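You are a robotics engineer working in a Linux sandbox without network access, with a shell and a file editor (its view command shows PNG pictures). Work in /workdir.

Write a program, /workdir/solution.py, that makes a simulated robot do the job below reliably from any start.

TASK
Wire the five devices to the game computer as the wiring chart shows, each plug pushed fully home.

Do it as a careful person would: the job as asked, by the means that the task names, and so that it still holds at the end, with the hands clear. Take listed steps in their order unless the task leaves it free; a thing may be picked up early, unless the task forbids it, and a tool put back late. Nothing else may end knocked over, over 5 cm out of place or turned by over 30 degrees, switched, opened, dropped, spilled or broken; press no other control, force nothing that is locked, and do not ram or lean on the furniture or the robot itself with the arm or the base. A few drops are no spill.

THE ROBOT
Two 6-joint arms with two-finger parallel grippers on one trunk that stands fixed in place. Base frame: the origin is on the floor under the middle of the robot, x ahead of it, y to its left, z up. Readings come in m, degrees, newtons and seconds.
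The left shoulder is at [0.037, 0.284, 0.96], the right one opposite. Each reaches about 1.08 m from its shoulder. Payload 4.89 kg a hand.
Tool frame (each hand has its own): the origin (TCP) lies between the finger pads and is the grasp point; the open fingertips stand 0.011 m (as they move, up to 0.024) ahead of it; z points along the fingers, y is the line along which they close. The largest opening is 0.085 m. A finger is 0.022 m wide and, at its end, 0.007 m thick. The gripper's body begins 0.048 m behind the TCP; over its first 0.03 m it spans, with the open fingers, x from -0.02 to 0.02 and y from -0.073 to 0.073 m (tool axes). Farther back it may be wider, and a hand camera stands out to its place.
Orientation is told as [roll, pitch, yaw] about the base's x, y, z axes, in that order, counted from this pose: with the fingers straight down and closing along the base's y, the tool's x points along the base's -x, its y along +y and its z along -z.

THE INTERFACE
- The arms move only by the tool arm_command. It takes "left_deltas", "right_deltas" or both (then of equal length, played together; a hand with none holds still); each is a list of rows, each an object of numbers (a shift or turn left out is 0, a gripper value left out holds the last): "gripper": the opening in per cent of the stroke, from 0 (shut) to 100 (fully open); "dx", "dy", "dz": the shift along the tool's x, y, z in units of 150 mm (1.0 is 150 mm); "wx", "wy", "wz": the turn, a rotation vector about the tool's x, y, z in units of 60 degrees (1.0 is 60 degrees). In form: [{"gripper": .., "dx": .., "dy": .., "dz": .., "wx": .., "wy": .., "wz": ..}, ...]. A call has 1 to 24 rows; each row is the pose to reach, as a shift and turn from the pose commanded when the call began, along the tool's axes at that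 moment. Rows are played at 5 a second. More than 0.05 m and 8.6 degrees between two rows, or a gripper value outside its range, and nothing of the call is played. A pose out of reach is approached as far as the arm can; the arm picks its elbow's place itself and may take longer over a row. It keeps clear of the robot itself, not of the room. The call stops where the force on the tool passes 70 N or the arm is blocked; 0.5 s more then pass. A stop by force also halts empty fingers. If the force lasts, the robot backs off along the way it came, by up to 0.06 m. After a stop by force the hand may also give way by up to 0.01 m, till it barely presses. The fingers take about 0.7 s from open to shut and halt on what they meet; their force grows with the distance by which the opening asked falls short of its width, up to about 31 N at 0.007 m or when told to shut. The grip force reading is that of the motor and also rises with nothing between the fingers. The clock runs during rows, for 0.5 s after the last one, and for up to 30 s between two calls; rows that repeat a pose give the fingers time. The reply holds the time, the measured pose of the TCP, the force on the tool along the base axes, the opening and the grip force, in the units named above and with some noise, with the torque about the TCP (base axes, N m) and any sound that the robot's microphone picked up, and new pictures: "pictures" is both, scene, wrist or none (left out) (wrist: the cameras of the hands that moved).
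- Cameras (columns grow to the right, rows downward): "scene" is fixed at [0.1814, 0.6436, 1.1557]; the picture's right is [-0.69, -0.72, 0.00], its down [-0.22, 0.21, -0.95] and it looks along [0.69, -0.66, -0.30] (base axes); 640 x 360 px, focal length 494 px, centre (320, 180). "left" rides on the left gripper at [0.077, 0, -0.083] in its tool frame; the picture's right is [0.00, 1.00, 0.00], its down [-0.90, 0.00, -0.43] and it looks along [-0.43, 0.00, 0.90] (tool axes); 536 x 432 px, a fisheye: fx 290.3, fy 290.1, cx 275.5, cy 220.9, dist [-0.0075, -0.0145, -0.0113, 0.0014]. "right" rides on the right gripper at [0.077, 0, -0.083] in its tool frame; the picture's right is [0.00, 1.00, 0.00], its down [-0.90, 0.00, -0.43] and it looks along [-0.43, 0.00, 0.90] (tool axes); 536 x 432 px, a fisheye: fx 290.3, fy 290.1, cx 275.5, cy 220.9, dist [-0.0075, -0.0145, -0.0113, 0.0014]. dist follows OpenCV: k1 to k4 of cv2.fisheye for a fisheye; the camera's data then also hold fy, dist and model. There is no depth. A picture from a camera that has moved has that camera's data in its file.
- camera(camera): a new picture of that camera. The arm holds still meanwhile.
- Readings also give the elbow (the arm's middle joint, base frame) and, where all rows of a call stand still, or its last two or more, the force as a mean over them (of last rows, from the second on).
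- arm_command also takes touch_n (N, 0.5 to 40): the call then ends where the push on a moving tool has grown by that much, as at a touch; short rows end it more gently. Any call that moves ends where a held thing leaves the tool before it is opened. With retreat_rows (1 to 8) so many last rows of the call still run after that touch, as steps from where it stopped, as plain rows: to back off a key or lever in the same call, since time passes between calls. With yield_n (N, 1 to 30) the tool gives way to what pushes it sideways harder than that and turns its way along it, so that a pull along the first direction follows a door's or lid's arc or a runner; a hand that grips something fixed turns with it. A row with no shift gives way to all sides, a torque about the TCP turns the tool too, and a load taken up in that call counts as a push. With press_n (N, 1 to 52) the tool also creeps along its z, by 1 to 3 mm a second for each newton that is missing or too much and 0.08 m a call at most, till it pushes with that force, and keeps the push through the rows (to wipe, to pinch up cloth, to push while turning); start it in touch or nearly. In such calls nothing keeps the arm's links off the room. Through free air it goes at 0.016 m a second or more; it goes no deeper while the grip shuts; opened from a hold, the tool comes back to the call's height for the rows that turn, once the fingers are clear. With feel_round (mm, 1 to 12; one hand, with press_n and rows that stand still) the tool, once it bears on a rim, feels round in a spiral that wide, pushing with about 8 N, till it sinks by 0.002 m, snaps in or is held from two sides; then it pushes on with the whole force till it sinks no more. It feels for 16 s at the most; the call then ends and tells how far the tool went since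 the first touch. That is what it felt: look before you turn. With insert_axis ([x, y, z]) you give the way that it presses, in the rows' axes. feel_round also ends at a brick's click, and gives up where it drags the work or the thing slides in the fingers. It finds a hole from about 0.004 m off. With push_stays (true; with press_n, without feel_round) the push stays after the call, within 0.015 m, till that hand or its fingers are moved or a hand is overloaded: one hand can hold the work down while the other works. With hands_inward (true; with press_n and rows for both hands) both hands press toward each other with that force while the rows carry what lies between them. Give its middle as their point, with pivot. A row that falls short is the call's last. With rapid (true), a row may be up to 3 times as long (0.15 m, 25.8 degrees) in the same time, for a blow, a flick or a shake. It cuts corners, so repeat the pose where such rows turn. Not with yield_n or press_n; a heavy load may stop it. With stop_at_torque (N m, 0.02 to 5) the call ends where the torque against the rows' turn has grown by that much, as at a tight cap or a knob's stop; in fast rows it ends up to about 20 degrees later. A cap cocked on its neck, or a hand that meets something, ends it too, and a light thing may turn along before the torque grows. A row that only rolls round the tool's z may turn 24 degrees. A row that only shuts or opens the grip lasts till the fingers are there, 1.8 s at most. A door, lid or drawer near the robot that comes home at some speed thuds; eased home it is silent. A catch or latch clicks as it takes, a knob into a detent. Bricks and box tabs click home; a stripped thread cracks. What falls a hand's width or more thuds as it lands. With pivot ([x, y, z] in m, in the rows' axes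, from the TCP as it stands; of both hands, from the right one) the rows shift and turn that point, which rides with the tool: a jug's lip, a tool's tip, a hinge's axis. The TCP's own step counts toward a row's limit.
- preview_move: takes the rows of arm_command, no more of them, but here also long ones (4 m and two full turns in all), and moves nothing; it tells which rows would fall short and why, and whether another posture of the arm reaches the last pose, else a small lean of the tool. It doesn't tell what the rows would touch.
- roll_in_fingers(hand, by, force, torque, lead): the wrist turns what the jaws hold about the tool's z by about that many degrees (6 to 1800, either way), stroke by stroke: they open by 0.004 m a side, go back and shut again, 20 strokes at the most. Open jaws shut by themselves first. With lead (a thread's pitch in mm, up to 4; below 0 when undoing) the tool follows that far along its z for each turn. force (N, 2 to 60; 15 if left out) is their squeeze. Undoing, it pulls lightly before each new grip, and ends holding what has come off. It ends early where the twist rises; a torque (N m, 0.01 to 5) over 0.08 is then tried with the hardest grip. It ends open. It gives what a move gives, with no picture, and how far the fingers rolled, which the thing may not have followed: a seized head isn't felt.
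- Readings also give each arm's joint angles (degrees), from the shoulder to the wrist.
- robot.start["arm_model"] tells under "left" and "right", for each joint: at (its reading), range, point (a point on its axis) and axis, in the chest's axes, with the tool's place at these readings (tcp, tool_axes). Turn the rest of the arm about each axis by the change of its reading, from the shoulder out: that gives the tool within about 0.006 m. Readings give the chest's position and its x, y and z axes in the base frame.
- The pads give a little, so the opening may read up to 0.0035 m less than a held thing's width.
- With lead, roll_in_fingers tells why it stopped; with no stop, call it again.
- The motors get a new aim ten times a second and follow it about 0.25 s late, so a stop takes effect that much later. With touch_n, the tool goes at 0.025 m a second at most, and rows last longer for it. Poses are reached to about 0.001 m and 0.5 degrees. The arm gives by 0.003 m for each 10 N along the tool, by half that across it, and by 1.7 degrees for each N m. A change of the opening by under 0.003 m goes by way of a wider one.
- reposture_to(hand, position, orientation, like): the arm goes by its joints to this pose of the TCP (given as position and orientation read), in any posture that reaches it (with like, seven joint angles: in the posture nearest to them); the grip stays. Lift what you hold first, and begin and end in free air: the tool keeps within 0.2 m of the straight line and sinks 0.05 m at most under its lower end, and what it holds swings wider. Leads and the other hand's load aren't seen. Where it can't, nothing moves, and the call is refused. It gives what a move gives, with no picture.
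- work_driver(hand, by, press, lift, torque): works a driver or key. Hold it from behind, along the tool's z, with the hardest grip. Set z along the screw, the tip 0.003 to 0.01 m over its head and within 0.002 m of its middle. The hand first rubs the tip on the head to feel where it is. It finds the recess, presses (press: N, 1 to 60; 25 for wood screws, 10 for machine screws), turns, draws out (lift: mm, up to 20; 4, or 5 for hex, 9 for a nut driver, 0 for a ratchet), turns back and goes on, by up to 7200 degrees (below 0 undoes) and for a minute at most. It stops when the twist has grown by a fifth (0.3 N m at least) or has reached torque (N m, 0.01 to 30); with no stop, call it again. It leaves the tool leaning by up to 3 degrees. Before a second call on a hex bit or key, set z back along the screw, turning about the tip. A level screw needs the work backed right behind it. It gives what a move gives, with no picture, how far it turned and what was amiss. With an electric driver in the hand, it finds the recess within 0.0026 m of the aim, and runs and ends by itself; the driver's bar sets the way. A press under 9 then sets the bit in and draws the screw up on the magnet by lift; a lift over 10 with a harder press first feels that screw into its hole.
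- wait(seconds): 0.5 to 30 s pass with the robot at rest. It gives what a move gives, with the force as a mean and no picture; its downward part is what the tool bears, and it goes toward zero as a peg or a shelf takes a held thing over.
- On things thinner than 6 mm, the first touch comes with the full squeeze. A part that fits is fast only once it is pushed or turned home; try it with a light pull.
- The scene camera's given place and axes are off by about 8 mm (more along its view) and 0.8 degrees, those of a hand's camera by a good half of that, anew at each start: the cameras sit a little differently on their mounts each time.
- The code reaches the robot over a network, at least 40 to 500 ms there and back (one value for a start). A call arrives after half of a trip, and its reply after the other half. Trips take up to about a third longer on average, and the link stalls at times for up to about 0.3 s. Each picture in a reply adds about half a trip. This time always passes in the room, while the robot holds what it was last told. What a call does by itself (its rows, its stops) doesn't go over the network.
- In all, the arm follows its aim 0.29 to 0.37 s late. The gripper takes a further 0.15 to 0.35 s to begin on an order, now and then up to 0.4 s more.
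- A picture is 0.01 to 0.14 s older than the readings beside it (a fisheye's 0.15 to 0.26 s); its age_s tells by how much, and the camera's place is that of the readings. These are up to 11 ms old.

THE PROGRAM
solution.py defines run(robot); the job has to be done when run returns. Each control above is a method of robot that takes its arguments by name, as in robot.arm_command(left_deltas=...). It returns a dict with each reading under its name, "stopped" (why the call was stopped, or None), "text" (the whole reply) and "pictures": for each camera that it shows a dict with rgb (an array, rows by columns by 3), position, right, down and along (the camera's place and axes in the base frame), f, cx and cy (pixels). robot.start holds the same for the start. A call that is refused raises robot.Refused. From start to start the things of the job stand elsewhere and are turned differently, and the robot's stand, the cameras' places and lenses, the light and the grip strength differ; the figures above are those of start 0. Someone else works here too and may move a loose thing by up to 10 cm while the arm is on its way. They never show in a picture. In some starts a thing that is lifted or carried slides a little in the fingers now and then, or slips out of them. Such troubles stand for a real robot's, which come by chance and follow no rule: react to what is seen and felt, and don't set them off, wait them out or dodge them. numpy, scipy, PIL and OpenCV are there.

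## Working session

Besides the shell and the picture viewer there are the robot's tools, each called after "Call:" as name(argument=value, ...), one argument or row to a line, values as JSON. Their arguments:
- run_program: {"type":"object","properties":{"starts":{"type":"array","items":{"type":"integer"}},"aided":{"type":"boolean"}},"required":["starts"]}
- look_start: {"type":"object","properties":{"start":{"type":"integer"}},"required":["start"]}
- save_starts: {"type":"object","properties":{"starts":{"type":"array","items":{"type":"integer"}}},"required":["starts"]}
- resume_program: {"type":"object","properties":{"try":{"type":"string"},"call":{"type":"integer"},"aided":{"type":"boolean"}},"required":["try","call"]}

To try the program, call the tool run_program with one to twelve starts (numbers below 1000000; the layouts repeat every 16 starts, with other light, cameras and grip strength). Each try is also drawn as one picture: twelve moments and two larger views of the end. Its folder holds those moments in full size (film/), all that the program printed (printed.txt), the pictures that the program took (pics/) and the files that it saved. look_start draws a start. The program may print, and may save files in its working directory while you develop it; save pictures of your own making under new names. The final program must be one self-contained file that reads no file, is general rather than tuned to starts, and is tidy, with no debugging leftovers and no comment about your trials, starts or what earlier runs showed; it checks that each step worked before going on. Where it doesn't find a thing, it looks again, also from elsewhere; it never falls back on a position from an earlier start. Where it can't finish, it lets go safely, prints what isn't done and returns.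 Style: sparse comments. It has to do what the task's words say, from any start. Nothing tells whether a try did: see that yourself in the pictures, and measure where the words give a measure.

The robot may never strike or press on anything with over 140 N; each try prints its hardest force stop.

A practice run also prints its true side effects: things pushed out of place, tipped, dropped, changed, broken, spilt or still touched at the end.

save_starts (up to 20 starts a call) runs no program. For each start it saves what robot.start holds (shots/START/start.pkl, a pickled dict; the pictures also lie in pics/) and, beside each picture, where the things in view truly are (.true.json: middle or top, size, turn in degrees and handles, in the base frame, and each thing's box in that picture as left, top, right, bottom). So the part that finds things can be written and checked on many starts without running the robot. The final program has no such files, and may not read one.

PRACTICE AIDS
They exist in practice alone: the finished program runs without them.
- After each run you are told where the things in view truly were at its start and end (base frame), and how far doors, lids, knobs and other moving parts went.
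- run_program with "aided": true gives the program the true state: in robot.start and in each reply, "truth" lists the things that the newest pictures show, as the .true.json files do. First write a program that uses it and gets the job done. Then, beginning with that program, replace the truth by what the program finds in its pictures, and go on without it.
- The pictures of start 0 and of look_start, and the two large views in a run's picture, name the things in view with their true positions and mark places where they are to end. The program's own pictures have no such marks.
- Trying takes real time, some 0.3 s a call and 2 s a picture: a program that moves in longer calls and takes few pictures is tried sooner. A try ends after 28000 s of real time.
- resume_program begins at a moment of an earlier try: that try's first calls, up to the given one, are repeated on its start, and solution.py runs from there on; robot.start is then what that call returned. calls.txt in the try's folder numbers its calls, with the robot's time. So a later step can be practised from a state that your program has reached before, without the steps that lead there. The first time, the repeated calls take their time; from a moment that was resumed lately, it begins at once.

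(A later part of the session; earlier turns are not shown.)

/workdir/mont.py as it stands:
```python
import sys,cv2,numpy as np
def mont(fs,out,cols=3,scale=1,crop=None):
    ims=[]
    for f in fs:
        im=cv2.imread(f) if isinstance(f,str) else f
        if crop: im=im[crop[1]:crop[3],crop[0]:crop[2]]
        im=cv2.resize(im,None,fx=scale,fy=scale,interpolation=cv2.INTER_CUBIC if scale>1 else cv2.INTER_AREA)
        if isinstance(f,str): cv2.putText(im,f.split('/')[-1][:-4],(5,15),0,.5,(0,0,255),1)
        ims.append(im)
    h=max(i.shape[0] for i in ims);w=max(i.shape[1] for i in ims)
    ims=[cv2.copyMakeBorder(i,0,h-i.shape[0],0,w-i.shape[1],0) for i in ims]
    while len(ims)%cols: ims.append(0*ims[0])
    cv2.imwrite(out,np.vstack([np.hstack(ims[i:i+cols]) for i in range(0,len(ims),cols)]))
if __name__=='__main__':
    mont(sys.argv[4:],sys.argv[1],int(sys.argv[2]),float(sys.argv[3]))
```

Call:
run_program(
  starts=[57,71,50,51,53,54,56,61,62,73],
)

```text
start 57: the program ran to its end; ended at 454 s after 151 calls; force stops 0; side effects: none; picture: runs/014_start57/film.png
truly, at the start (base frame, m): green lead middle [0.831, 0.152, 0.743]; green plug middle [0.832, -0.036, 0.746], turned -179.0 degrees; green plug middle [0.829, 0.34, 0.746], turned 1.0 degrees; red lead middle [0.699, 0.105, 0.743]; red plug middle [0.713, -0.08, 0.745], turned -176.0 degrees; red plug middle [0.686, 0.29, 0.745], turned 4.0 degrees; yellow lead middle [0.778, 0.102, 0.743]; yellow plug middle [0.789, -0.083, 0.746], turned -177.0 degrees; yellow plug middle [0.768, 0.288, 0.746], turned 3.0 degrees; purple lead middle [0.863, -0.359, 0.743]; purple plug middle [0.837, -0.171, 0.746], turned 16.0 degrees; purple plug middle [0.937, -0.528,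 0.746], turned -164.0 degrees; blue lead middle [0.815, -0.375, 0.743]; blue plug middle [0.777, -0.191, 0.747], turned 12.0 degrees; blue plug middle [0.853, -0.558, 0.747], turned -168.0 degrees
truly, at the end (base frame, m): green lead middle [0.8, 0.151, 0.759]; green plug middle [0.878, 0.022, 0.776], turned -90.0 degrees; green plug middle [0.878, 0.275, 0.776], turned -89.0 degrees; red lead middle [0.795, 0.091, 0.765]; red plug middle [0.875, -0.024, 0.776], turned -90.0 degrees; red plug middle [0.875, 0.202, 0.776], turned -90.0 degrees; yellow lead middle [0.786, 0.023, 0.758]; yellow plug middle [0.876, -0.07, 0.776], turned -90.0 degrees; yellow plug middle [0.876, 0.117, 0.776], turned -90.0 degrees; purple lead middle [0.781, -0.207, 0.76]; purple plug middle [0.875, -0.116, 0.776], turned -90.0 degrees; purple plug middle [0.875, -0.267, 0.777], turned -90.0 degrees; blue lead middle [0.794, -0.279, 0.767]; blue plug middle [0.877, -0.162, 0.776], turned -90.0 degrees; blue plug middle [0.877, -0.4, 0.777], turned -90.0 degrees; wiring chart middle [1.151, -0.053, 0.926], turned -81.0 degrees
All ten plugs are home.

start 71: the program ran to its end; ended at 380 s after 149 calls; force stops 0; side effects: none; picture: runs/014_start71/film.png
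truly, at the start (base frame, m): green lead middle [0.86, 0.192, 0.743]; green plug middle [0.847, 0.004, 0.746], turned 171.0 degrees; green plug middle [0.908, 0.375, 0.746], turned -9.0 degrees; red lead middle [0.693, 0.078, 0.743]; red plug middle [0.69, -0.108, 0.745], turned 179.0 degrees; red plug middle [0.696, 0.263, 0.745], turned -1.0 degrees; yellow lead middle [0.769, 0.175, 0.743]; yellow plug middle [0.758, -0.01, 0.746], turned 177.0 degrees; yellow plug middle [0.781, 0.361, 0.746], turned -3.0 degrees; purple lead middle [0.77, -0.272, 0.744]; purple plug middle [0.821, -0.094, 0.746], turned -16.0 degrees; purple plug middle [0.715, -0.449, 0.746], turned 163.0 degrees; blue lead middle [0.79, -0.315, 0.743]; blue plug middle [0.768, -0.129, 0.747], turned 6.0 degrees; blue plug middle [0.813, -0.501, 0.747], turned -173.0 degrees
truly, at the end (base frame, m): green lead middle [0.799, 0.137, 0.762]; green plug middle [0.878, 0.022, 0.776], turned -90.0 degrees; green plug middle [0.878, 0.275, 0.776], turned -90.0 degrees; red lead middle [0.791, 0.095, 0.759]; red plug middle [0.875, -0.024, 0.776], turned -91.0 degrees; red plug middle [0.875, 0.202, 0.776], turned -90.0 degrees; yellow lead middle [0.795, 0.048, 0.758]; yellow plug middle [0.876, -0.07, 0.776], turned -90.0 degrees; yellow plug middle [0.875, 0.117, 0.777], turned -90.0 degrees; purple lead middle [0.788, -0.208, 0.761]; purple plug middle [0.875, -0.116, 0.777], turned -90.0 degrees; purple plug middle [0.875, -0.267, 0.777], turned -90.0 degrees; blue lead middle [0.796, -0.275, 0.758]; blue plug middle [0.877, -0.162, 0.777], turned -90.0 degrees; blue plug middle [0.877, -0.4, 0.777], turned -90.0 degrees; wiring chart middle [1.153, -0.053, 0.926], turned -106.0 degrees
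All ten plugs are home.

start 50: the program ran to its end; ended at 448 s after 162 calls; force stops 0; side effects: none; picture: runs/014_start50/film.png
truly, at the start (base frame, m): green lead middle [0.795, 0.147, 0.743]; green plug middle [0.802, -0.041, 0.746], turned -178.0 degrees; green plug middle [0.787, 0.334, 0.746], turned 2.0 degrees; red lead middle [0.624, 0.028, 0.743]; red plug middle [0.635, -0.151, 0.745], turned -179.0 degrees; red plug middle [0.633, 0.209, 0.745], turned -11.0 degrees; yellow lead middle [0.677, 0.131, 0.743]; yellow plug middle [0.663, -0.053, 0.746], turned 175.0 degrees; yellow plug middle [0.69, 0.315, 0.746], turned -3.0 degrees; purple lead middle [0.772, -0.39, 0.743]; purple plug middle [0.76, -0.205, 0.746], turned 4.0 degrees; purple plug middle [0.785, -0.575, 0.746], turned -176.0 degrees; blue lead middle [0.734, -0.293, 0.743]; blue plug middle [0.766, -0.108, 0.747], turned -9.0 degrees; blue plug middle [0.71, -0.479, 0.747], turned 171.0 degrees
truly, at the end (base frame, m): green lead middle [0.75, 0.102, 0.761]; green plug middle [0.828, -0.028, 0.776], turned -90.0 degrees; green plug middle [0.828, 0.225, 0.776], turned -90.0 degrees; red lead middle [0.742, 0.041, 0.763]; red plug middle [0.825, -0.074, 0.776], turned -91.0 degrees; red plug middle [0.825, 0.152, 0.777], turned -90.0 degrees; yellow lead middle [0.736, -0.028, 0.76]; yellow plug middle [0.825, -0.12, 0.777], turned -91.0 degrees; yellow plug middle [0.826, 0.067, 0.776], turned -90.0 degrees; purple lead middle [0.731, -0.254, 0.76]; purple plug middle [0.825, -0.166, 0.777], turned -90.0 degrees; purple plug middle [0.825, -0.317, 0.777], turned -90.0 degrees; blue lead middle [0.745, -0.325, 0.765]; blue plug middle [0.827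, -0.211, 0.776], turned -92.0 degrees; blue plug middle [0.827, -0.45, 0.776], turned -90.0 degrees; wiring chart middle [1.108, -0.191, 0.926], turned -109.0 degrees
yellow lead: the plug has turned in the fingers
All ten plugs are home.

start 51: the program ran to its end; ended at 418 s after 139 calls; force stops 0; side effects: none; picture: runs/014_start51/film.png
truly, at the start (base frame, m): green lead middle [0.857, 0.202, 0.743]; green plug middle [0.862, 0.015, 0.746], turned 178.0 degrees; green plug middle [0.875, 0.39, 0.746], turned -2.0 degrees; red lead middle [0.789, 0.18, 0.743]; red plug middle [0.785, -0.005, 0.745], turned 179.0 degrees; red plug middle [0.792, 0.366, 0.745], turned -1.0 degrees; yellow lead middle [0.727, 0.197, 0.743]; yellow plug middle [0.743, 0.013, 0.746], turned -175.0 degrees; yellow plug middle [0.711, 0.383, 0.746], turned 5.0 degrees; purple lead middle [0.772, -0.308, 0.743]; purple plug middle [0.815, -0.13, 0.746], turned -5.0 degrees; purple plug middle [0.731, -0.486, 0.746], turned 174.0 degrees; blue lead middle [0.766, -0.327, 0.744]; blue plug middle [0.75, -0.14, 0.747], turned 2.0 degrees; blue plug middle [0.792, -0.513, 0.747], turned -174.0 degrees
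truly, at the end (base frame, m): green lead middle [0.8, 0.152, 0.759]; green plug middle [0.878, 0.022, 0.776], turned -90.0 degrees; green plug middle [0.878, 0.275, 0.776], turned -90.0 degrees; red lead middle [0.795, 0.092, 0.767]; red plug middle [0.875, -0.024, 0.776], turned -91.0 degrees; red plug middle [0.875, 0.202, 0.777], turned -90.0 degrees; yellow lead middle [0.786, 0.023, 0.759]; yellow plug middle [0.876, -0.07, 0.776], turned -90.0 degrees; yellow plug middle [0.875, 0.117, 0.777], turned -91.0 degrees; purple lead middle [0.781, -0.2, 0.76]; purple plug middle [0.875, -0.116, 0.777], turned -89.0 degrees; purple plug middle [0.875, -0.267, 0.777], turned -90.0 degrees; blue lead middle [0.796, -0.278, 0.761]; blue plug middle [0.877, -0.162, 0.776], turned -90.0 degrees; blue plug middle [0.877, -0.4, 0.777], turned -90.0 degrees; wiring chart middle [1.159, -0.101, 0.926], turned -86.0 degrees
All ten plugs are home.

start 53: the program ran to its end; ended at 391 s after 138 calls; force stops 0; side effects: none; picture: runs/014_start53/film.png
truly, at the start (base frame, m): green lead middle [0.78, 0.36, 0.743]; green plug middle [0.81, 0.175, 0.746], turned -171.0 degrees; green plug middle [0.75, 0.546, 0.746], turned 9.0 degrees; red lead middle [0.682, 0.209, 0.744]; red plug middle [0.691, 0.023, 0.745], turned -177.0 degrees; red plug middle [0.669, 0.394, 0.745], turned 4.0 degrees; yellow lead middle [0.709, 0.273, 0.745]; yellow plug middle [0.723, 0.088, 0.746], turned -175.0 degrees; yellow plug middle [0.688, 0.458, 0.746], turned 7.0 degrees; purple lead middle [0.795, -0.175, 0.743]; purple plug middle [0.776, 0.01, 0.746], turned 9.0 degrees; purple plug middle [0.831, -0.356, 0.746], turned -171.0 degrees; blue lead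 middle [0.658, -0.098, 0.743]; blue plug middle [0.651, 0.09, 0.747], turned 2.0 degrees; blue plug middle [0.665, -0.285, 0.747], turned -178.0 degrees
truly, at the end (base frame, m): green lead middle [0.75, 0.302, 0.76]; green plug middle [0.828, 0.172, 0.776], turned -90.0 degrees; green plug middle [0.828, 0.425, 0.776], turned -90.0 degrees; red lead middle [0.742, 0.235, 0.765]; red plug middle [0.825, 0.126, 0.776], turned -90.0 degrees; red plug middle [0.825, 0.352, 0.777], turned -90.0 degrees; yellow lead middle [0.736, 0.179, 0.759]; yellow plug middle [0.826, 0.08, 0.776], turned -90.0 degrees; yellow plug middle [0.825, 0.267, 0.777], turned -89.0 degrees; purple lead middle [0.736, -0.058, 0.762]; purple plug middle [0.825, 0.034, 0.777], turned -89.0 degrees; purple plug middle [0.825, -0.118, 0.777], turned -88.0 degrees; blue lead middle [0.745, -0.123, 0.76]; blue plug middle [0.827, -0.012, 0.777], turned -90.0 degrees; blue plug middle [0.827, -0.25, 0.777], turned -90.0 degrees; wiring chart middle [1.09, 0.202, 0.926], turned -88.0 degrees
All ten plugs are home.

start 54: the program ran to its end; ended at 410 s after 162 calls; force stops 0; side effects: none; picture: runs/014_start54/film.png
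truly, at the start (base frame, m): green lead middle [0.657, 0.01, 0.743]; green plug middle [0.645, -0.178, 0.746], turned 176.0 degrees; green plug middle [0.669, 0.197, 0.746], turned -4.0 degrees; red lead middle [0.754, 0.097, 0.743]; red plug middle [0.752, -0.089, 0.745], turned 179.0 degrees; red plug middle [0.756, 0.282, 0.745], turned -1.0 degrees; yellow lead middle [0.702, -0.002, 0.743]; yellow plug middle [0.694, -0.187, 0.746], turned 177.0 degrees; yellow plug middle [0.711, 0.184, 0.746], turned -3.0 degrees; purple lead middle [0.809, -0.4, 0.745]; purple plug middle [0.79, -0.213, 0.746], turned 10.0 degrees; purple plug middle [0.855, -0.578, 0.746], turned -170.0 degrees; blue lead middle [0.775, -0.351, 0.743]; blue plug middle [0.744, -0.166, 0.747], turned 9.0 degrees; blue plug middle [0.805, -0.536, 0.747], turned -171.0 degrees
truly, at the end (base frame, m): green lead middle [0.748, 0.101, 0.765]; green plug middle [0.828, -0.028, 0.776], turned -90.0 degrees; green plug middle [0.828, 0.225, 0.776], turned -90.0 degrees; red lead middle [0.746, 0.041, 0.764]; red plug middle [0.825, -0.074, 0.776], turned -90.0 degrees; red plug middle [0.825, 0.152, 0.777], turned -90.0 degrees; yellow lead middle [0.736, -0.027, 0.758]; yellow plug middle [0.826, -0.12, 0.776], turned -90.0 degrees; yellow plug middle [0.825, 0.067, 0.777], turned -91.0 degrees; purple lead middle [0.73, -0.275, 0.762]; purple plug middle [0.825, -0.166, 0.777], turned -89.0 degrees; purple plug middle [0.825, -0.317, 0.777], turned -90.0 degrees; blue lead middle [0.746, -0.331, 0.758]; blue plug middle [0.827, -0.212, 0.776], turned -90.0 degrees; blue plug middle [0.827, -0.45, 0.777], turned -90.0 degrees; wiring chart middle [1.081, -0.148, 0.926], turned -77.0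 degrees
All ten plugs are home.

start 56: the program ran to its end; ended at 580 s after 220 calls; force stops 0; side effects: none; picture: runs/014_start56/film.png
truly, at the start (base frame, m): green lead middle [0.801, 0.252, 0.743]; green plug middle [0.815, 0.065, 0.746], turned -177.0 degrees; green plug middle [0.797, 0.44, 0.746], turned 3.0 degrees; red lead middle [0.74, 0.231, 0.743]; red plug middle [0.74, 0.045, 0.745], turned 180.0 degrees; red plug middle [0.74, 0.416, 0.745], turned 0.0 degrees; yellow lead middle [0.682, 0.137, 0.743]; yellow plug middle [0.675, -0.049, 0.746], turned 178.0 degrees; yellow plug middle [0.688, 0.322, 0.746], turned -2.0 degrees; purple lead middle [0.812, -0.293, 0.743]; purple plug middle [0.807, -0.106, 0.746], turned 7.0 degrees; purple plug middle [0.853, -0.474, 0.746], turned -173.0 degrees; blue lead middle [0.685, -0.246, 0.743]; blue plug middle [0.639, -0.064, 0.747], turned 14.0 degrees; blue plug middle [0.731, -0.428, 0.747], turned -166.0 degrees
truly, at the end (base frame, m): green lead middle [0.749, 0.188, 0.763]; green plug middle [0.828, 0.072, 0.776], turned -90.0 degrees; green plug middle [0.828, 0.325, 0.776], turned -89.0 degrees; red lead middle [0.75, 0.148, 0.76]; red plug middle [0.825, 0.026, 0.776], turned -90.0 degrees; red plug middle [0.825, 0.252, 0.776], turned -90.0 degrees; yellow lead middle [0.742, 0.097, 0.759]; yellow plug middle [0.826, -0.02, 0.776], turned -90.0 degrees; yellow plug middle [0.826, 0.167, 0.776], turned -91.0 degrees; purple lead middle [0.731, -0.15, 0.759]; purple plug middle [0.826, -0.066, 0.776], turned -90.0 degrees; purple plug middle [0.825, -0.217, 0.777], turned -90.0 degrees; blue lead middle [0.745, -0.229, 0.764]; blue plug middle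 [0.827, -0.112, 0.776], turned -90.0 degrees; blue plug middle [0.827, -0.35, 0.776], turned -90.0 degrees; wiring chart middle [1.067, 0.051, 0.926], turned -85.0 degrees
red lead: stopped in row 8 (left hand): the held thing left the tool; the commanded pose is now the measured one
red lead: stopped in row 8 (left hand): the held thing left the tool; the commanded pose is now the measured one
red lead: stopped in row 7 (left hand): the held thing left the tool; the commanded pose is now the measured one
All ten plugs are home.

start 61: the program ran to its end; ended at 344 s after 127 calls; force stops 0; side effects: none; picture: runs/014_start61/film.png
truly, at the start (base frame, m): green lead middle [0.713, 0.123, 0.743]; green plug middle [0.648, -0.052, 0.746], turned 164.0 degrees; green plug middle [0.798, 0.289, 0.746], turned -31.0 degrees; red lead middle [0.636, -0.002, 0.743]; red plug middle [0.627, -0.187, 0.745], turned 177.0 degrees; red plug middle [0.644, 0.183, 0.745], turned -3.0 degrees; yellow lead middle [0.726, 0.144, 0.745]; yellow plug middle [0.711, -0.039, 0.746], turned 169.0 degrees; yellow plug middle [0.702, 0.327, 0.746], turned 16.0 degrees; purple lead middle [0.769, -0.324, 0.743]; purple plug middle [0.768, -0.139, 0.746], turned 0.0 degrees; purple plug middle [0.77, -0.51, 0.746], turned -180.0 degrees; blue lead middle [0.695, -0.338, 0.743]; blue plug middle [0.677, -0.152, 0.747], turned 6.0 degrees; blue plug middle [0.713, -0.525, 0.747], turned -174.0 degrees
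truly, at the end (base frame, m): green lead middle [0.749, 0.101, 0.763]; green plug middle [0.828, -0.028, 0.776], turned -90.0 degrees; green plug middle [0.828, 0.225, 0.776], turned -90.0 degrees; red lead middle [0.741, 0.041, 0.766]; red plug middle [0.825, -0.074, 0.776], turned -90.0 degrees; red plug middle [0.825, 0.152, 0.777], turned -90.0 degrees; yellow lead middle [0.736, -0.028, 0.758]; yellow plug middle [0.825, -0.12, 0.777], turned -90.0 degrees; yellow plug middle [0.826, 0.067, 0.776], turned -90.0 degrees; purple lead middle [0.732, -0.246, 0.759]; purple plug middle [0.825, -0.166, 0.777], turned -90.0 degrees; purple plug middle [0.826, -0.317, 0.776], turned -90.0 degrees; blue lead middle [0.744, -0.328, 0.765]; blue plug middle [0.827, -0.212, 0.776], turned -90.0 degrees; blue plug middle [0.827, -0.45, 0.777], turned -90.0 degrees; wiring chart middle [1.107, -0.06, 0.926], turned -101.0 degrees
All ten plugs are home.

start 62: the program ran to its end; ended at 926 s after 329 calls; force stops 0; side effects: none; picture: runs/014_start62/film.png
truly, at the start (base frame, m): green lead middle [0.79, 0.373, 0.743]; green plug middle [0.787, 0.185, 0.746], turned 179.0 degrees; green plug middle [0.793, 0.561, 0.746], turned -1.0 degrees; red lead middle [0.792, 0.357, 0.744]; red plug middle [0.745, 0.178, 0.745], turned 163.0 degrees; red plug middle [0.851, 0.534, 0.745], turned -17.0 degrees; yellow lead middle [0.684, 0.227, 0.743]; yellow plug middle [0.697, 0.042, 0.746], turned -176.0 degrees; yellow plug middle [0.672, 0.412, 0.746], turned 4.0 degrees; purple lead middle [0.661, -0.043, 0.743]; purple plug middle [0.657, 0.142, 0.746], turned 1.0 degrees; purple plug middle [0.664, -0.229, 0.746], turned -179.0 degrees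; blue lead middle [0.761, -0.18, 0.743]; blue plug middle [0.748, 0.007, 0.747], turned 4.0 degrees; blue plug middle [0.774, -0.367, 0.747], turned -176.0 degrees
truly, at the end (base frame, m): green lead middle [0.773, 0.273, 0.768]; green plug middle [0.828, 0.172, 0.776], turned -89.0 degrees; green plug middle [0.827, 0.424, 0.776], turned -88.0 degrees; red lead middle [0.743, 0.237, 0.756]; red plug middle [0.825, 0.126, 0.775], turned -90.0 degrees; red plug middle [0.825, 0.352, 0.776], turned -89.0 degrees; yellow lead middle [0.748, 0.195, 0.771]; yellow plug middle [0.825, 0.081, 0.776], turned -94.0 degrees; yellow plug middle [0.825, 0.267, 0.777], turned 112.0 degrees; purple lead middle [0.731, -0.047, 0.756]; purple plug middle [0.823, 0.034, 0.774], turned -91.0 degrees; purple plug middle [0.825, -0.117, 0.776], turned -90.0 degrees; blue lead middle [0.747, -0.133, 0.757]; blue plug middle [0.827, -0.012, 0.776], turned -90.0 degrees; blue plug middle [0.827, -0.25, 0.776], turned -90.0 degrees; wiring chart middle [1.102, 0.13, 0.926], turned -103.0 degrees
yellow lead: the plug is not where it was seen
yellow lead: the plug is not where it was seen
yellow lead: the plug is not where it was seen
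All ten plugs are home.

start 73: the program ran to its end; ended at 444 s after 155 calls; force stops 0; side effects: none; picture: runs/014_start73/film.png
truly, at the start (base frame, m): green lead middle [0.831, 0.152, 0.743]; green plug middle [0.832, -0.036, 0.746], turned -179.0 degrees; green plug middle [0.829, 0.34, 0.746], turned 1.0 degrees; red lead middle [0.699, 0.105, 0.743]; red plug middle [0.713, -0.08, 0.745], turned -176.0 degrees; red plug middle [0.686, 0.29, 0.745], turned 4.0 degrees; yellow lead middle [0.778, 0.102, 0.743]; yellow plug middle [0.789, -0.083, 0.746], turned -177.0 degrees; yellow plug middle [0.768, 0.288, 0.746], turned 3.0 degrees; purple lead middle [0.863, -0.359, 0.743]; purple plug middle [0.837, -0.171, 0.746], turned 16.0 degrees; purple plug middle [0.937, -0.528, 0.746], turned -164.0 degrees; blue lead middle [0.815, -0.375, 0.743]; blue plug middle [0.777, -0.191, 0.747], turned 12.0 degrees; blue plug middle [0.853, -0.558, 0.747], turned -168.0 degrees
truly, at the end (base frame, m): green lead middle [0.8, 0.151, 0.759]; green plug middle [0.878, 0.022, 0.776], turned -90.0 degrees; green plug middle [0.878, 0.275, 0.776], turned -91.0 degrees; red lead middle [0.795, 0.092, 0.765]; red plug middle [0.875, -0.023, 0.776], turned -91.0 degrees; red plug middle [0.875, 0.202, 0.776], turned -90.0 degrees; yellow lead middle [0.786, 0.023, 0.758]; yellow plug middle [0.876, -0.07, 0.777], turned -90.0 degrees; yellow plug middle [0.876, 0.117, 0.776], turned -90.0 degrees; purple lead middle [0.781, -0.208, 0.76]; purple plug middle [0.875, -0.117, 0.776], turned -88.0 degrees; purple plug middle [0.875, -0.266, 0.777], turned -91.0 degrees; blue lead middle [0.796, -0.28, 0.759]; blue plug middle [0.877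, -0.162, 0.776], turned -90.0 degrees; blue plug middle [0.877, -0.4, 0.777], turned -91.0 degrees; wiring chart middle [1.151, -0.053, 0.926], turned -81.0 degrees
All ten plugs are home.
```

```bash
cd /workdir; grep -E "^(STEP|hover|clicked|MISHAP|put down|PUSH|inspect)|heard: pop" runs/014_start62/out.txt | cut -c1-190
```

```text
STEP blue ('blue', 'computer') right 
hover [91.6, -73.1, 7.5] 93.5 pitch 0.3 1.00  grasp 0.0 [91.0, -82.7, 26.2] [0.0, -13.0, 93.5] 29.4 True
clicked True 13.9
STEP purple ('purple', 'computer') left 
hover [182.5, 63.1, 6.4] 90.9 pitch -1.0 1.00  grasp 2.5 [182.2, 49.4, 26.2] [0.0, -13.0, 90.9] 34.1 True
clicked True 10.7
STEP red ('red', 'computer') left 
hover [94.0, 97.3, 5.9] -106.4 pitch -0.4 0.96  grasp 0.0 [91.3, 106.5, 26.2] [0.0, -13.0, -106.4] 30.1 True
clicked True 10.4
STEP green None left cord
hover [52.8, 107.4, 6.3] -90.3 pitch -0.4 0.91  grasp 2.2 [52.2, 148.9, 24.8] [0.0, -3.0, 58.3] 20.0 False
put down 0.9 [112.1, 88.7, 25.6] [-0.0, -3.0, 58.3]
STEP yellow ('yellow', 'computer') left 
hover [142.2, -39.4, 6.4] -86.7 pitch -0.0 0.99  grasp 0.0 [142.7, -29.7, 26.2] [0.0, -13.0, -86.7] 25.9 True
clicked True 12.9
STEP green None left cord
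hover [119.8, 53.2, 5.9] -107.6 pitch -0.0 0.60  grasp 1.0 [102.2, 102.7, 24.8] [0.0, -3.0, 62.8] 20.0 False
hover [124.1, 39.2, 5.8] -104.3 pitch 0.1 0.61  grasp 1.3 [98.5, 111.8, 24.8] [0.0, -3.0, 63.6] 20.0 False
put down 1.5 [158.3, -58.4, 25.6] [0.0, -3.1, 63.6]
   call 227.7 left 13 err [0.1, -0.2, 0.6] [-0.2, 0.3, 0.0] F [0.0, 1.6, 0.5] w 3.2 {}  ['heard: pop']
inspect {'pc': 0.0, 'yc': -0.5, 'rc': inf, 'bc': -1.5}
inspect {'pc': 0.0, 'yc': -1.5, 'rc': inf, 'bc': -1.5}
PUSH HOME ('blue', 'computer') -1.5
PUSH HOME ('purple', 'computer') 0.0
PUSH HOME ('yellow', 'computer') -1.5
STEP red None left 
hover [113.5, 147.7, 6.1] 66.1 pitch -1.0 1.00  grasp 1.2 [115.0, 144.4, 26.2] [-0.0, -13.0, 66.1] 29.8 False
put down 1.1 [153.4, 214.4, 26.9] [-0.2, -13.1, 66.1]
STEP red None left cord
hover [34.6, 15.7, 5.5] 22.0 pitch -0.2 0.85  grasp 1.4 [133.7, -9.1, 24.8] [0.0, -3.0, 17.7] 20.0 False
put down 1.5 [104.0, 171.0, 25.6] [-0.0, -3.0, 17.6]
STEP red ('red', 'computer') left 
hover [21.4, 118.2, 6.2] -24.2 pitch 0.7 0.83  grasp 0.9 [30.8, 120.2, 26.2] [0.0, -13.0, -12.2] 36.0 True
clicked True 10.4
STEP green None right cord
hover [170.8, -120.2, 6.2] -97.6 pitch -0.2 0.87  grasp 0.8 [167.4, -80.5, 24.8] [-0.0, -3.0, 63.3] 20.0 False
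put down 1.5 [147.8, 49.3, 25.5] [-0.0, -3.0, 63.3]
STEP green ('green', 'computer') left 
hover [157.7, 1.3, 5.0] -95.9 pitch 0.0 1.00  grasp 0.6 [154.7, 10.5, 26.2] [0.0, -13.0, -107.9] 30.7 True
clicked True 18.9
STEP blue ('blue', 'device') right 
hover [81.2, -394.0, 7.0] -76.6 pitch -0.4 1.00  grasp 0.0 [83.5, -384.6, 26.2] [-0.0, -13.0, -76.6] 29.0 True
clicked True 14.7
STEP purple ('purple', 'device') right 
hover [175.7, -313.7, 7.3] -82.1 pitch -1.6 1.00  grasp 0.0 [177.1, -304.2, 26.2] [0.0, -13.0, -82.1] 34.0 True
clicked True 9.3
STEP red ('red', 'device') left 
hover [177.9, 319.9, 5.5] 100.8 pitch -0.9 1.00  grasp 0.0 [176.0, 310.4, 26.2] [0.0, -13.0, 100.8] 29.8 True
clicked True 10.6
STEP green ('green', 'device') left 
hover [85.5, 361.5, 5.8] 67.4 pitch 0.1 1.00  grasp 0.0 [89.2, 352.5, 26.2] [0.0, -13.0, 67.4] 24.9 True
clicked True 15.4
STEP yellow None left cord
hover [277.7, 5.7, 6.4] -120.4 pitch 0.0 0.00  grasp 2.0 [185.2, 96.0, 24.8] [0.0, -3.0, 20.9] 20.0 False
put down 4.7 [75.2, 166.5, 25.6] [0.0, -3.0, 21.0]
STEP yellow ('yellow', 'device') left 
MISHAP the plug is not where it was seen
STEP yellow ('yellow', 'device') left 
MISHAP the plug is not where it was seen
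STEP yellow ('yellow', 'device') left 
MISHAP the plug is not where it was seen
STEP yellow None left cord
hover [256.7, 121.0, 6.5] -166.5 pitch -0.0 0.68  grasp 1.1 [185.1, 142.1, 24.8] [-0.0, -3.0, 15.4] 20.0 False
put down 3.9 [85.0, 12.1, 25.5] [-0.0, -3.0, 15.4]
STEP yellow None left cord
hover [273.5, 61.4, 6.4] -122.1 pitch 0.0 0.00  grasp 1.8 [189.8, 119.8, 24.8] [0.0, -3.0, 13.3] 20.0 False
put down 5.0 [79.5, -89.9, 25.6] [0.1, -3.0, 13.3]
STEP yellow None left cord
hover [269.7, 21.4, 6.4] -118.3 pitch 0.0 0.00  grasp 1.6 [183.4, 59.8, 24.8] [0.0, -3.0, 22.1] 20.0 False
put down 4.8 [153.4, 169.8, 25.5] [-0.0, -3.0, 22.1]
STEP yellow None left cord
hover [268.7, 61.8, 6.4] -113.5 pitch 0.0 0.00  grasp 1.6 [186.1, 119.4, 24.8] [0.0, -3.0, 14.1] 20.0 False
put down 4.9 [75.9, -90.4, 25.6] [0.0, -3.1, 14.1]
STEP yellow ('yellow', 'device') left 
hover [217.4, -59.3, 5.5] 162.7 pitch 0.0 1.00  grasp 2.9 [210.1, -65.7, 26.2] [0.0, -13.0, 138.7] 38.7 True
clicked True 11.8
inspect {'yd': -1.5, 'rd': 0.5, 'bc': -1.0, 'gc': -1.5, 'yc': 3.0, 'bd': -1.5, 'pc': 2.5, 'gd': 0.0, 'rc': 0.0, 'pd': -1.5}
inspect {'yd': -1.5, 'rd': 0.0, 'bc': -2.0, 'gc': -1.5, 'yc': -1.0, 'bd': -1.5, 'pc': 2.0, 'gd': -1.0, 'rc': -1.0, 'pd': -1.5}
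```

View /workdir/runs/014_start62/film.png

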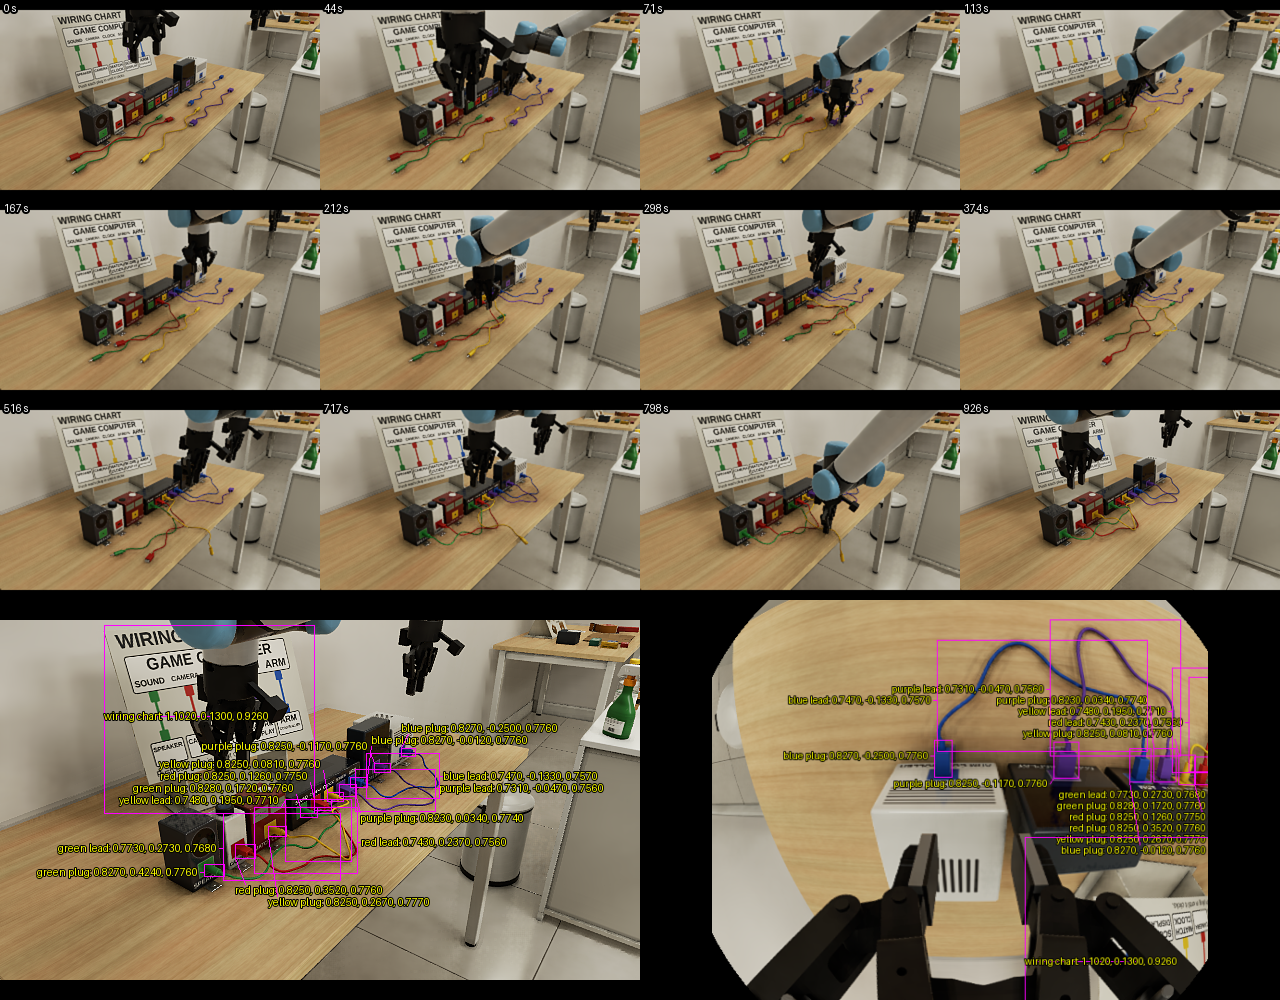

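```bash
cd /workdir; grep -nE "^(loose|  option|STEP)" runs/014_start62/out.txt | sed -n 1,62p | cut -c1-230 | grep -vE "device" | head -60; ls runs/014_start62/pics | grep png | tr '\n' ' ' | cut -c1-3000
```

```text
16:loose {'green': [([51.2, 106.1], -89.8, 0.88, ''), ([45.3, 479.5], 89.6, 0.88, '')], 'red': [([93.4, 97.2], -106.0, 0.96, ''), ([-11.7, 453.6], 73.5, 0.91, '')], 'yellow': [([142.3, -38.8], -85.8, 0.93, ''), ([168.1, 333.0], 93
17:  option 3.1 3.1 ('green', 'computer') [58.7, 122.8] [0.0, -32.0, -65.8] left fit  
18:  option 0.0 0.0 ('red', 'computer') [90.8, 106.6] [0.0, -13.0, -106.0] left fit  
19:  option 0.0 0.0 ('yellow', 'computer') [143.0, -29.1] [0.0, -13.0, -85.8] left fit  
20:  option 0.0 0.0 ('purple', 'computer') [181.8, 51.7] [0.0, -13.0, 90.8] left fit  
21:  option 0.0 0.0 ('blue', 'computer') [90.0, -83.8] [0.0, -13.0, 93.6] right fit  
22:STEP blue ('blue', 'computer') right 
43:loose {'green': [([52.1, 106.5], -86.5, 0.86, ''), ([45.5, 479.5], 89.9, 0.8, '')], 'red': [([93.7, 97.3], -106.4, 0.95, ''), ([-11.5, 453.8], 73.9, 0.92, '')], 'yellow': [([168.3, 333.1], 93.7, 0.9, ''), ([142.7, -38.4], -86.0
44:  option 2.8 2.8 ('green', 'computer') [60.6, 122.8] [-0.0, -32.0, -62.5] left fit  
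45:  option 0.0 0.0 ('red', 'computer') [91.0, 106.6] [0.0, -13.0, -106.4] left fit  
46:  option 0.0 0.0 ('yellow', 'computer') [143.4, -28.7] [0.0, -13.0, -86.0] left fit  
47:  option 2.4 2.4 ('purple', 'computer') [182.1, 49.5] [0.0, -13.0, 90.0] left fit  
48:STEP purple ('purple', 'computer') left 
69:loose {'green': [([51.9, 106.5], -86.9, 0.87, ''), ([46.1, 479.9], 84.4, 0.78, '')], 'red': [([93.7, 97.6], -106.4, 0.95, ''), ([-11.6, 453.8], 73.9, 0.92, '')], 'yellow': [([143.3, -39.8], -85.8, 0.91, ''), ([168.2, 333.0], 93
70:  option 2.8 2.8 ('green', 'computer') [60.3, 122.9] [0.0, -32.0, -62.9] left fit  
71:  option 0.0 0.0 ('red', 'computer') [91.0, 106.8] [0.0, -13.0, -106.4] left fit  
72:  option 0.0 0.0 ('yellow', 'computer') [144.0, -30.1] [0.0, -13.0, -85.8] left fit  
73:STEP red ('red', 'computer') left 
94:loose {'green': [([52.1, 105.9], -95.1, 0.84, ''), ([46.0, 479.1], 86.4, 0.86, '')], 'red': [([23.0, 372.6], 70.9, 0.92, '')], 'yellow': [([142.6, -38.6], -85.6, 0.93, ''), ([168.2, 332.6], 93.8, 0.86, '')], 'purple': [([175.2,
95:  option 13.1 11.6 ('green', 'computer') [54.0, 99.8] [0.0, -19.0, 72.9] left   
96:  option 7.2 2.3 ('green', 'computer') [51.4, 145.0] [0.0, -28.0, 67.6] left  cord tow
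97:  option 11.6 0.0 ('green', 'computer') [46.6, 469.4] [0.0, -13.0, 86.4] left   tow
98:STEP green None left cord
114:loose {'green': [([121.5, 47.5], -101.7, 0.91, ''), ([46.8, 418.2], 76.9, 0.88, '')], 'red': [([52.5, 321.4], 64.2, 0.93, '')], 'yellow': [([168.3, 333.2], 93.7, 0.89, ''), ([142.1, -38.7], -86.3, 0.93, '')], 'purple': [([175.
115:  option 5.4 5.4 ('green', 'computer') [118.8, 60.9] [0.0, -13.0, -101.7] left fit  
116:  option 0.0 0.0 ('yellow', 'computer') [142.8, -29.0] [-0.0, -13.0, -86.3] left fit  
117:STEP yellow ('yellow', 'computer') left 
142:loose {'green': [([47.3, 417.5], 75.1, 0.88, ''), ([119.8, 53.2], -107.6, 0.6, '')], 'red': [([52.7, 321.1], 64.2, 0.93, '')], 'yellow': [([168.5, 300.8], 93.0, 0.92, '')], 'purple': [([175.1, -312.1], -79.5, 0.95, '')], 'blue
143:  option 39.8 36.3 ('green', 'computer') [118.3, 39.6] [0.0, -13.0, 96.4] left   
144:  option 9.1 1.9 ('green', 'computer') [95.6, 133.0] [0.0, -3.0, -85.4] left  cord tow
145:  option 14.9 1.2 ('green', 'computer') [47.1, 418.2] [0.0, 12.0, 75.1] left   tow
147:STEP green None left cord
202:loose {'green': [([170.3, -119.5], -96.3, 0.89, ''), ([109.8, 242.8], 72.3, 0.83, '')], 'red': [([112.6, 146.6], 66.9, 0.94, ''), ([35.9, 7.9], 43.4, 0.94, '')], 'yellow': [([227.4, 114.0], 69.2, 0.85, '')], 'purple': [([175.3
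203:  option 9.4 9.4 ('green', 'computer') [168.8, -105.9] [0.0, -13.0, -96.3] left fit  
204:  option 9.6 1.2 ('green', 'computer') [167.4, -88.2] [0.0, -15.0, -93.6] left  cord tow
205:  option 16.2 0.0 ('green', 'computer') [112.7, 233.6] [0.0, -13.0, 72.3] left   tow
206:  option 19.5 9.3 ('red', 'computer') [177.2, -63.7] [-0.0, -15.0, -106.1] left  cord tow
207:  option 9.3 1.2 ('red', 'computer') [114.0, 143.2] [0.0, -13.0, 66.9] left   tow
208:STEP red None left 
226:loose {'green': [([109.4, 242.8], 76.6, 0.91, ''), ([170.6, -120.1], -96.0, 0.9, '')], 'red': [([149.9, 214.1], 67.0, 0.97, ''), ([34.6, 13.4], 22.4, 0.93, '')], 'yellow': [([230.7, 116.3], 64.8, 0.82, '')], 'purple': [([175.4
227:  option 10.1 10.1 ('green', 'computer') [172.1, -106.5] [-0.0, -13.0, -84.0] left fit  
228:  option 9.6 0.8 ('green', 'computer') [167.0, -85.8] [0.0, -3.0, 81.6] right  cord tow
229:  option 12.7 0.0 ('green', 'computer') [111.6, 233.4] [0.0, -13.0, 76.6] left   tow
230:  option 8.6 1.5 ('red', 'computer') [138.8, -14.0] [0.0, -3.0, 17.5] left  cord tow
231:  option 9.3 0.0 ('red', 'computer') [153.6, 205.2] [-0.0, -13.0, 67.0] left   tow
232:STEP red None left cord
248:loose {'green': [([170.2, -120.1], -95.7, 0.89, ''), ([109.9, 242.8], 72.4, 0.82, '')], 'red': [([181.5, 386.0], 83.1, 0.91, ''), ([21.1, 117.2], -22.8, 0.79, '')], 'yellow': [([231.3, 117.1], 65.3, 0.83, '')], 'purple': [([17
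249:  option 9.9 9.9 ('green', 'computer') [171.7, -106.5] [0.0, -13.0, -83.7] left fit  
250:  option 9.2 0.8 ('green', 'computer') [166.7, -86.2] [0.0, -3.0, 82.7] right  cord tow
251:  option 11.6 0.0 ('green', 'computer') [112.8, 233.6] [0.0, -13.0, 72.4] left   tow
252:  option 0.7 0.7 ('red', 'computer') [30.6, 119.0] [0.0, -13.0, -10.8] left fit  
253:STEP red ('red', 'computer') left 
274:loose {'green': [([170.2, -120.1], -95.5, 0.91, ''), ([109.4, 242.8], 76.8, 0.85, '')], 'red': [([178.3, 331.0], 96.0, 0.98, '')], 'yellow': [([231.4, 117.3], 65.4, 0.83, '')], 'purple': [([175.1, -314.4], -82.3, 0.94, '')], '
275:  option 10.2 10.2 ('green', 'computer') [168.9, -106.5] [0.0, -13.0, -95.5] left fit  
276:  option 9.3 0.8 ('green', 'computer') [166.8, -86.3] [-0.0, -3.0, 81.5] right  cord tow
277:  option 11.6 0.0 ('green', 'computer') [111.6, 233.3] [-0.0, -13.0, 76.8] left   tow
278:STEP green None right cord
298:loose {'green': [([84.1, 359.7], 69.8, 0.92, ''), ([157.4, 6.2], -93.4, 0.83, '')], 'red': [([178.2, 330.4], 96.6, 0.97, '')], 'yellow': [([275.1, 107.8], 130.4, 0.0, '')], 'purple': [([175.3, -314.0], -82.0, 0.94, '')], 'blue
299:  option 0.0 0.0 ('green', 'computer') [156.8, 15.9] [0.0, -13.0, -93.4] left fit  
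300:STEP green ('green', 'computer') left 
000_left.png 000_right.png 000_scene.png 001_left.png 001_right.png 002_left.png 002_right.png 004_left.png 004_right.png 005_left.png 005_right.png 007_left.png 007_right.png 008_left.png 008_right.png 010_left.png 010_right.png 013_right.png 018_right.png 019_right.png 026_left.png 026_right.png 030_left.png 035_left.png 036_left.png 043_left.png 043_right.png 047_left.png 052_left.png 053_left.png 060_left.png 060_right.png 063_left.png 075_left.png 075_right.png 078_left.png 082_left.png 083_left.png 090_left.png 090_right.png 091_left.png 091_right.png 093_left.png 093_right.png 095_left.png 098_left.png 109_left.png 109_right.png 110_left.png 110_right.png 112_right.png 122_left.png 131_left.png 139_left.png 139_right.png 141_left.png 146_left.png 152_left.png 152_right.png 155_left.png 165_left.png 165_right.png 167_left.png 171_left.png 172_left.png 178_left.png 178_right.png 181_right.png 191_left.png 191_right.png 192_left.png 192_right.png 193_left.png 193_right.png 195_left.png 200_left.png 201_left.png 207_left.png 207_right.png 208_left.png 208_right.png 209_left.png 209_right.png 211_right.png 215_right.png 217_right.png 222_left.png 222_right.png 223_left.png 223_right.png 224_left.png 224_right.png 227_right.png 231_right.png 232_right.png 237_left.png 237_right.png 239_left.png 239_right.png 240_left.png 240_right.png 242_left.png 246_left.png 247_left.png 253_left.png 253_right.png 254_left.png 254_right.png 255_left.png 255_right.png 257_left.png 261_left.png 262_left.png 268_left.png 268_right.png 269_left.png 269_right.png 270_left.png 270_right.png 272_left.png 282_left.png 282_right.png 283_left.png 283_right.png 284_left.png 284_right.png 287_left.png 292_left.png 292_right.png 293_left.png 293_right.png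 294_left.png 294_right.png 297_left.png 301_left.png 301_right.png 303_left.png 303_right.png 304_left.png 304_right.png 307_left.png 311_left.png 311_right.png 312_left.png 312_right.png 313_left.png 313_right.png 316_left.png 325_left.png 325_right.png 326_left.png 326_right.png 327_left.png 327_right.png 329_left.png 339_left.png 339_right.png 340_left.png 340_right.png 341_left.png 341_right.png 343_left.png 353_left.png 353_right.png 354_left.png 354_right.png 355_left.png 355_right.png 357_left.png 366_left.png 366_right.png 369_left.png 373_left.png 375_left.png 380_left.png 380_right.png 381_left.png 381_right.png 
```

```bash
cd /workdir/runs/014_start62/pics; python3 ../../../mont.py ../../../v/b.png 3 0.85 043_left.png 060_left.png 075_left.png 090_left.png 109_left.png 191_left.png; python3 ../../../mont.py ../../../v/c.png 3 0.85 268_left.png 282_left.png 301_left.png 325_left.png 339_left.png 353_left.png; grep -nE "^loose" ../out.txt | tail -9 | cut -c1-140
```

```text
444:loose {'yellow': [([277.7, 5.7], -120.4, 0.0, '')]}
466:loose {'yellow': [([258.7, 121.5], -163.2, 0.62, '')]}
485:loose {'yellow': [([258.6, 121.3], -163.1, 0.62, '')]}
504:loose {'yellow': [([258.4, 121.3], -163.3, 0.6, '')]}
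524:loose {'yellow': [([258.9, 121.2], -163.1, 0.62, '')]}
547:loose {'yellow': [([273.5, 61.4], -122.1, 0.0, '')]}
569:loose {'yellow': [([269.7, 21.4], -118.3, 0.0, '')]}
591:loose {'yellow': [([268.7, 61.8], -113.5, 0.0, '')]}
609:loose {'yellow': [([215.5, -59.9], 163.0, 0.95, '')]}
```

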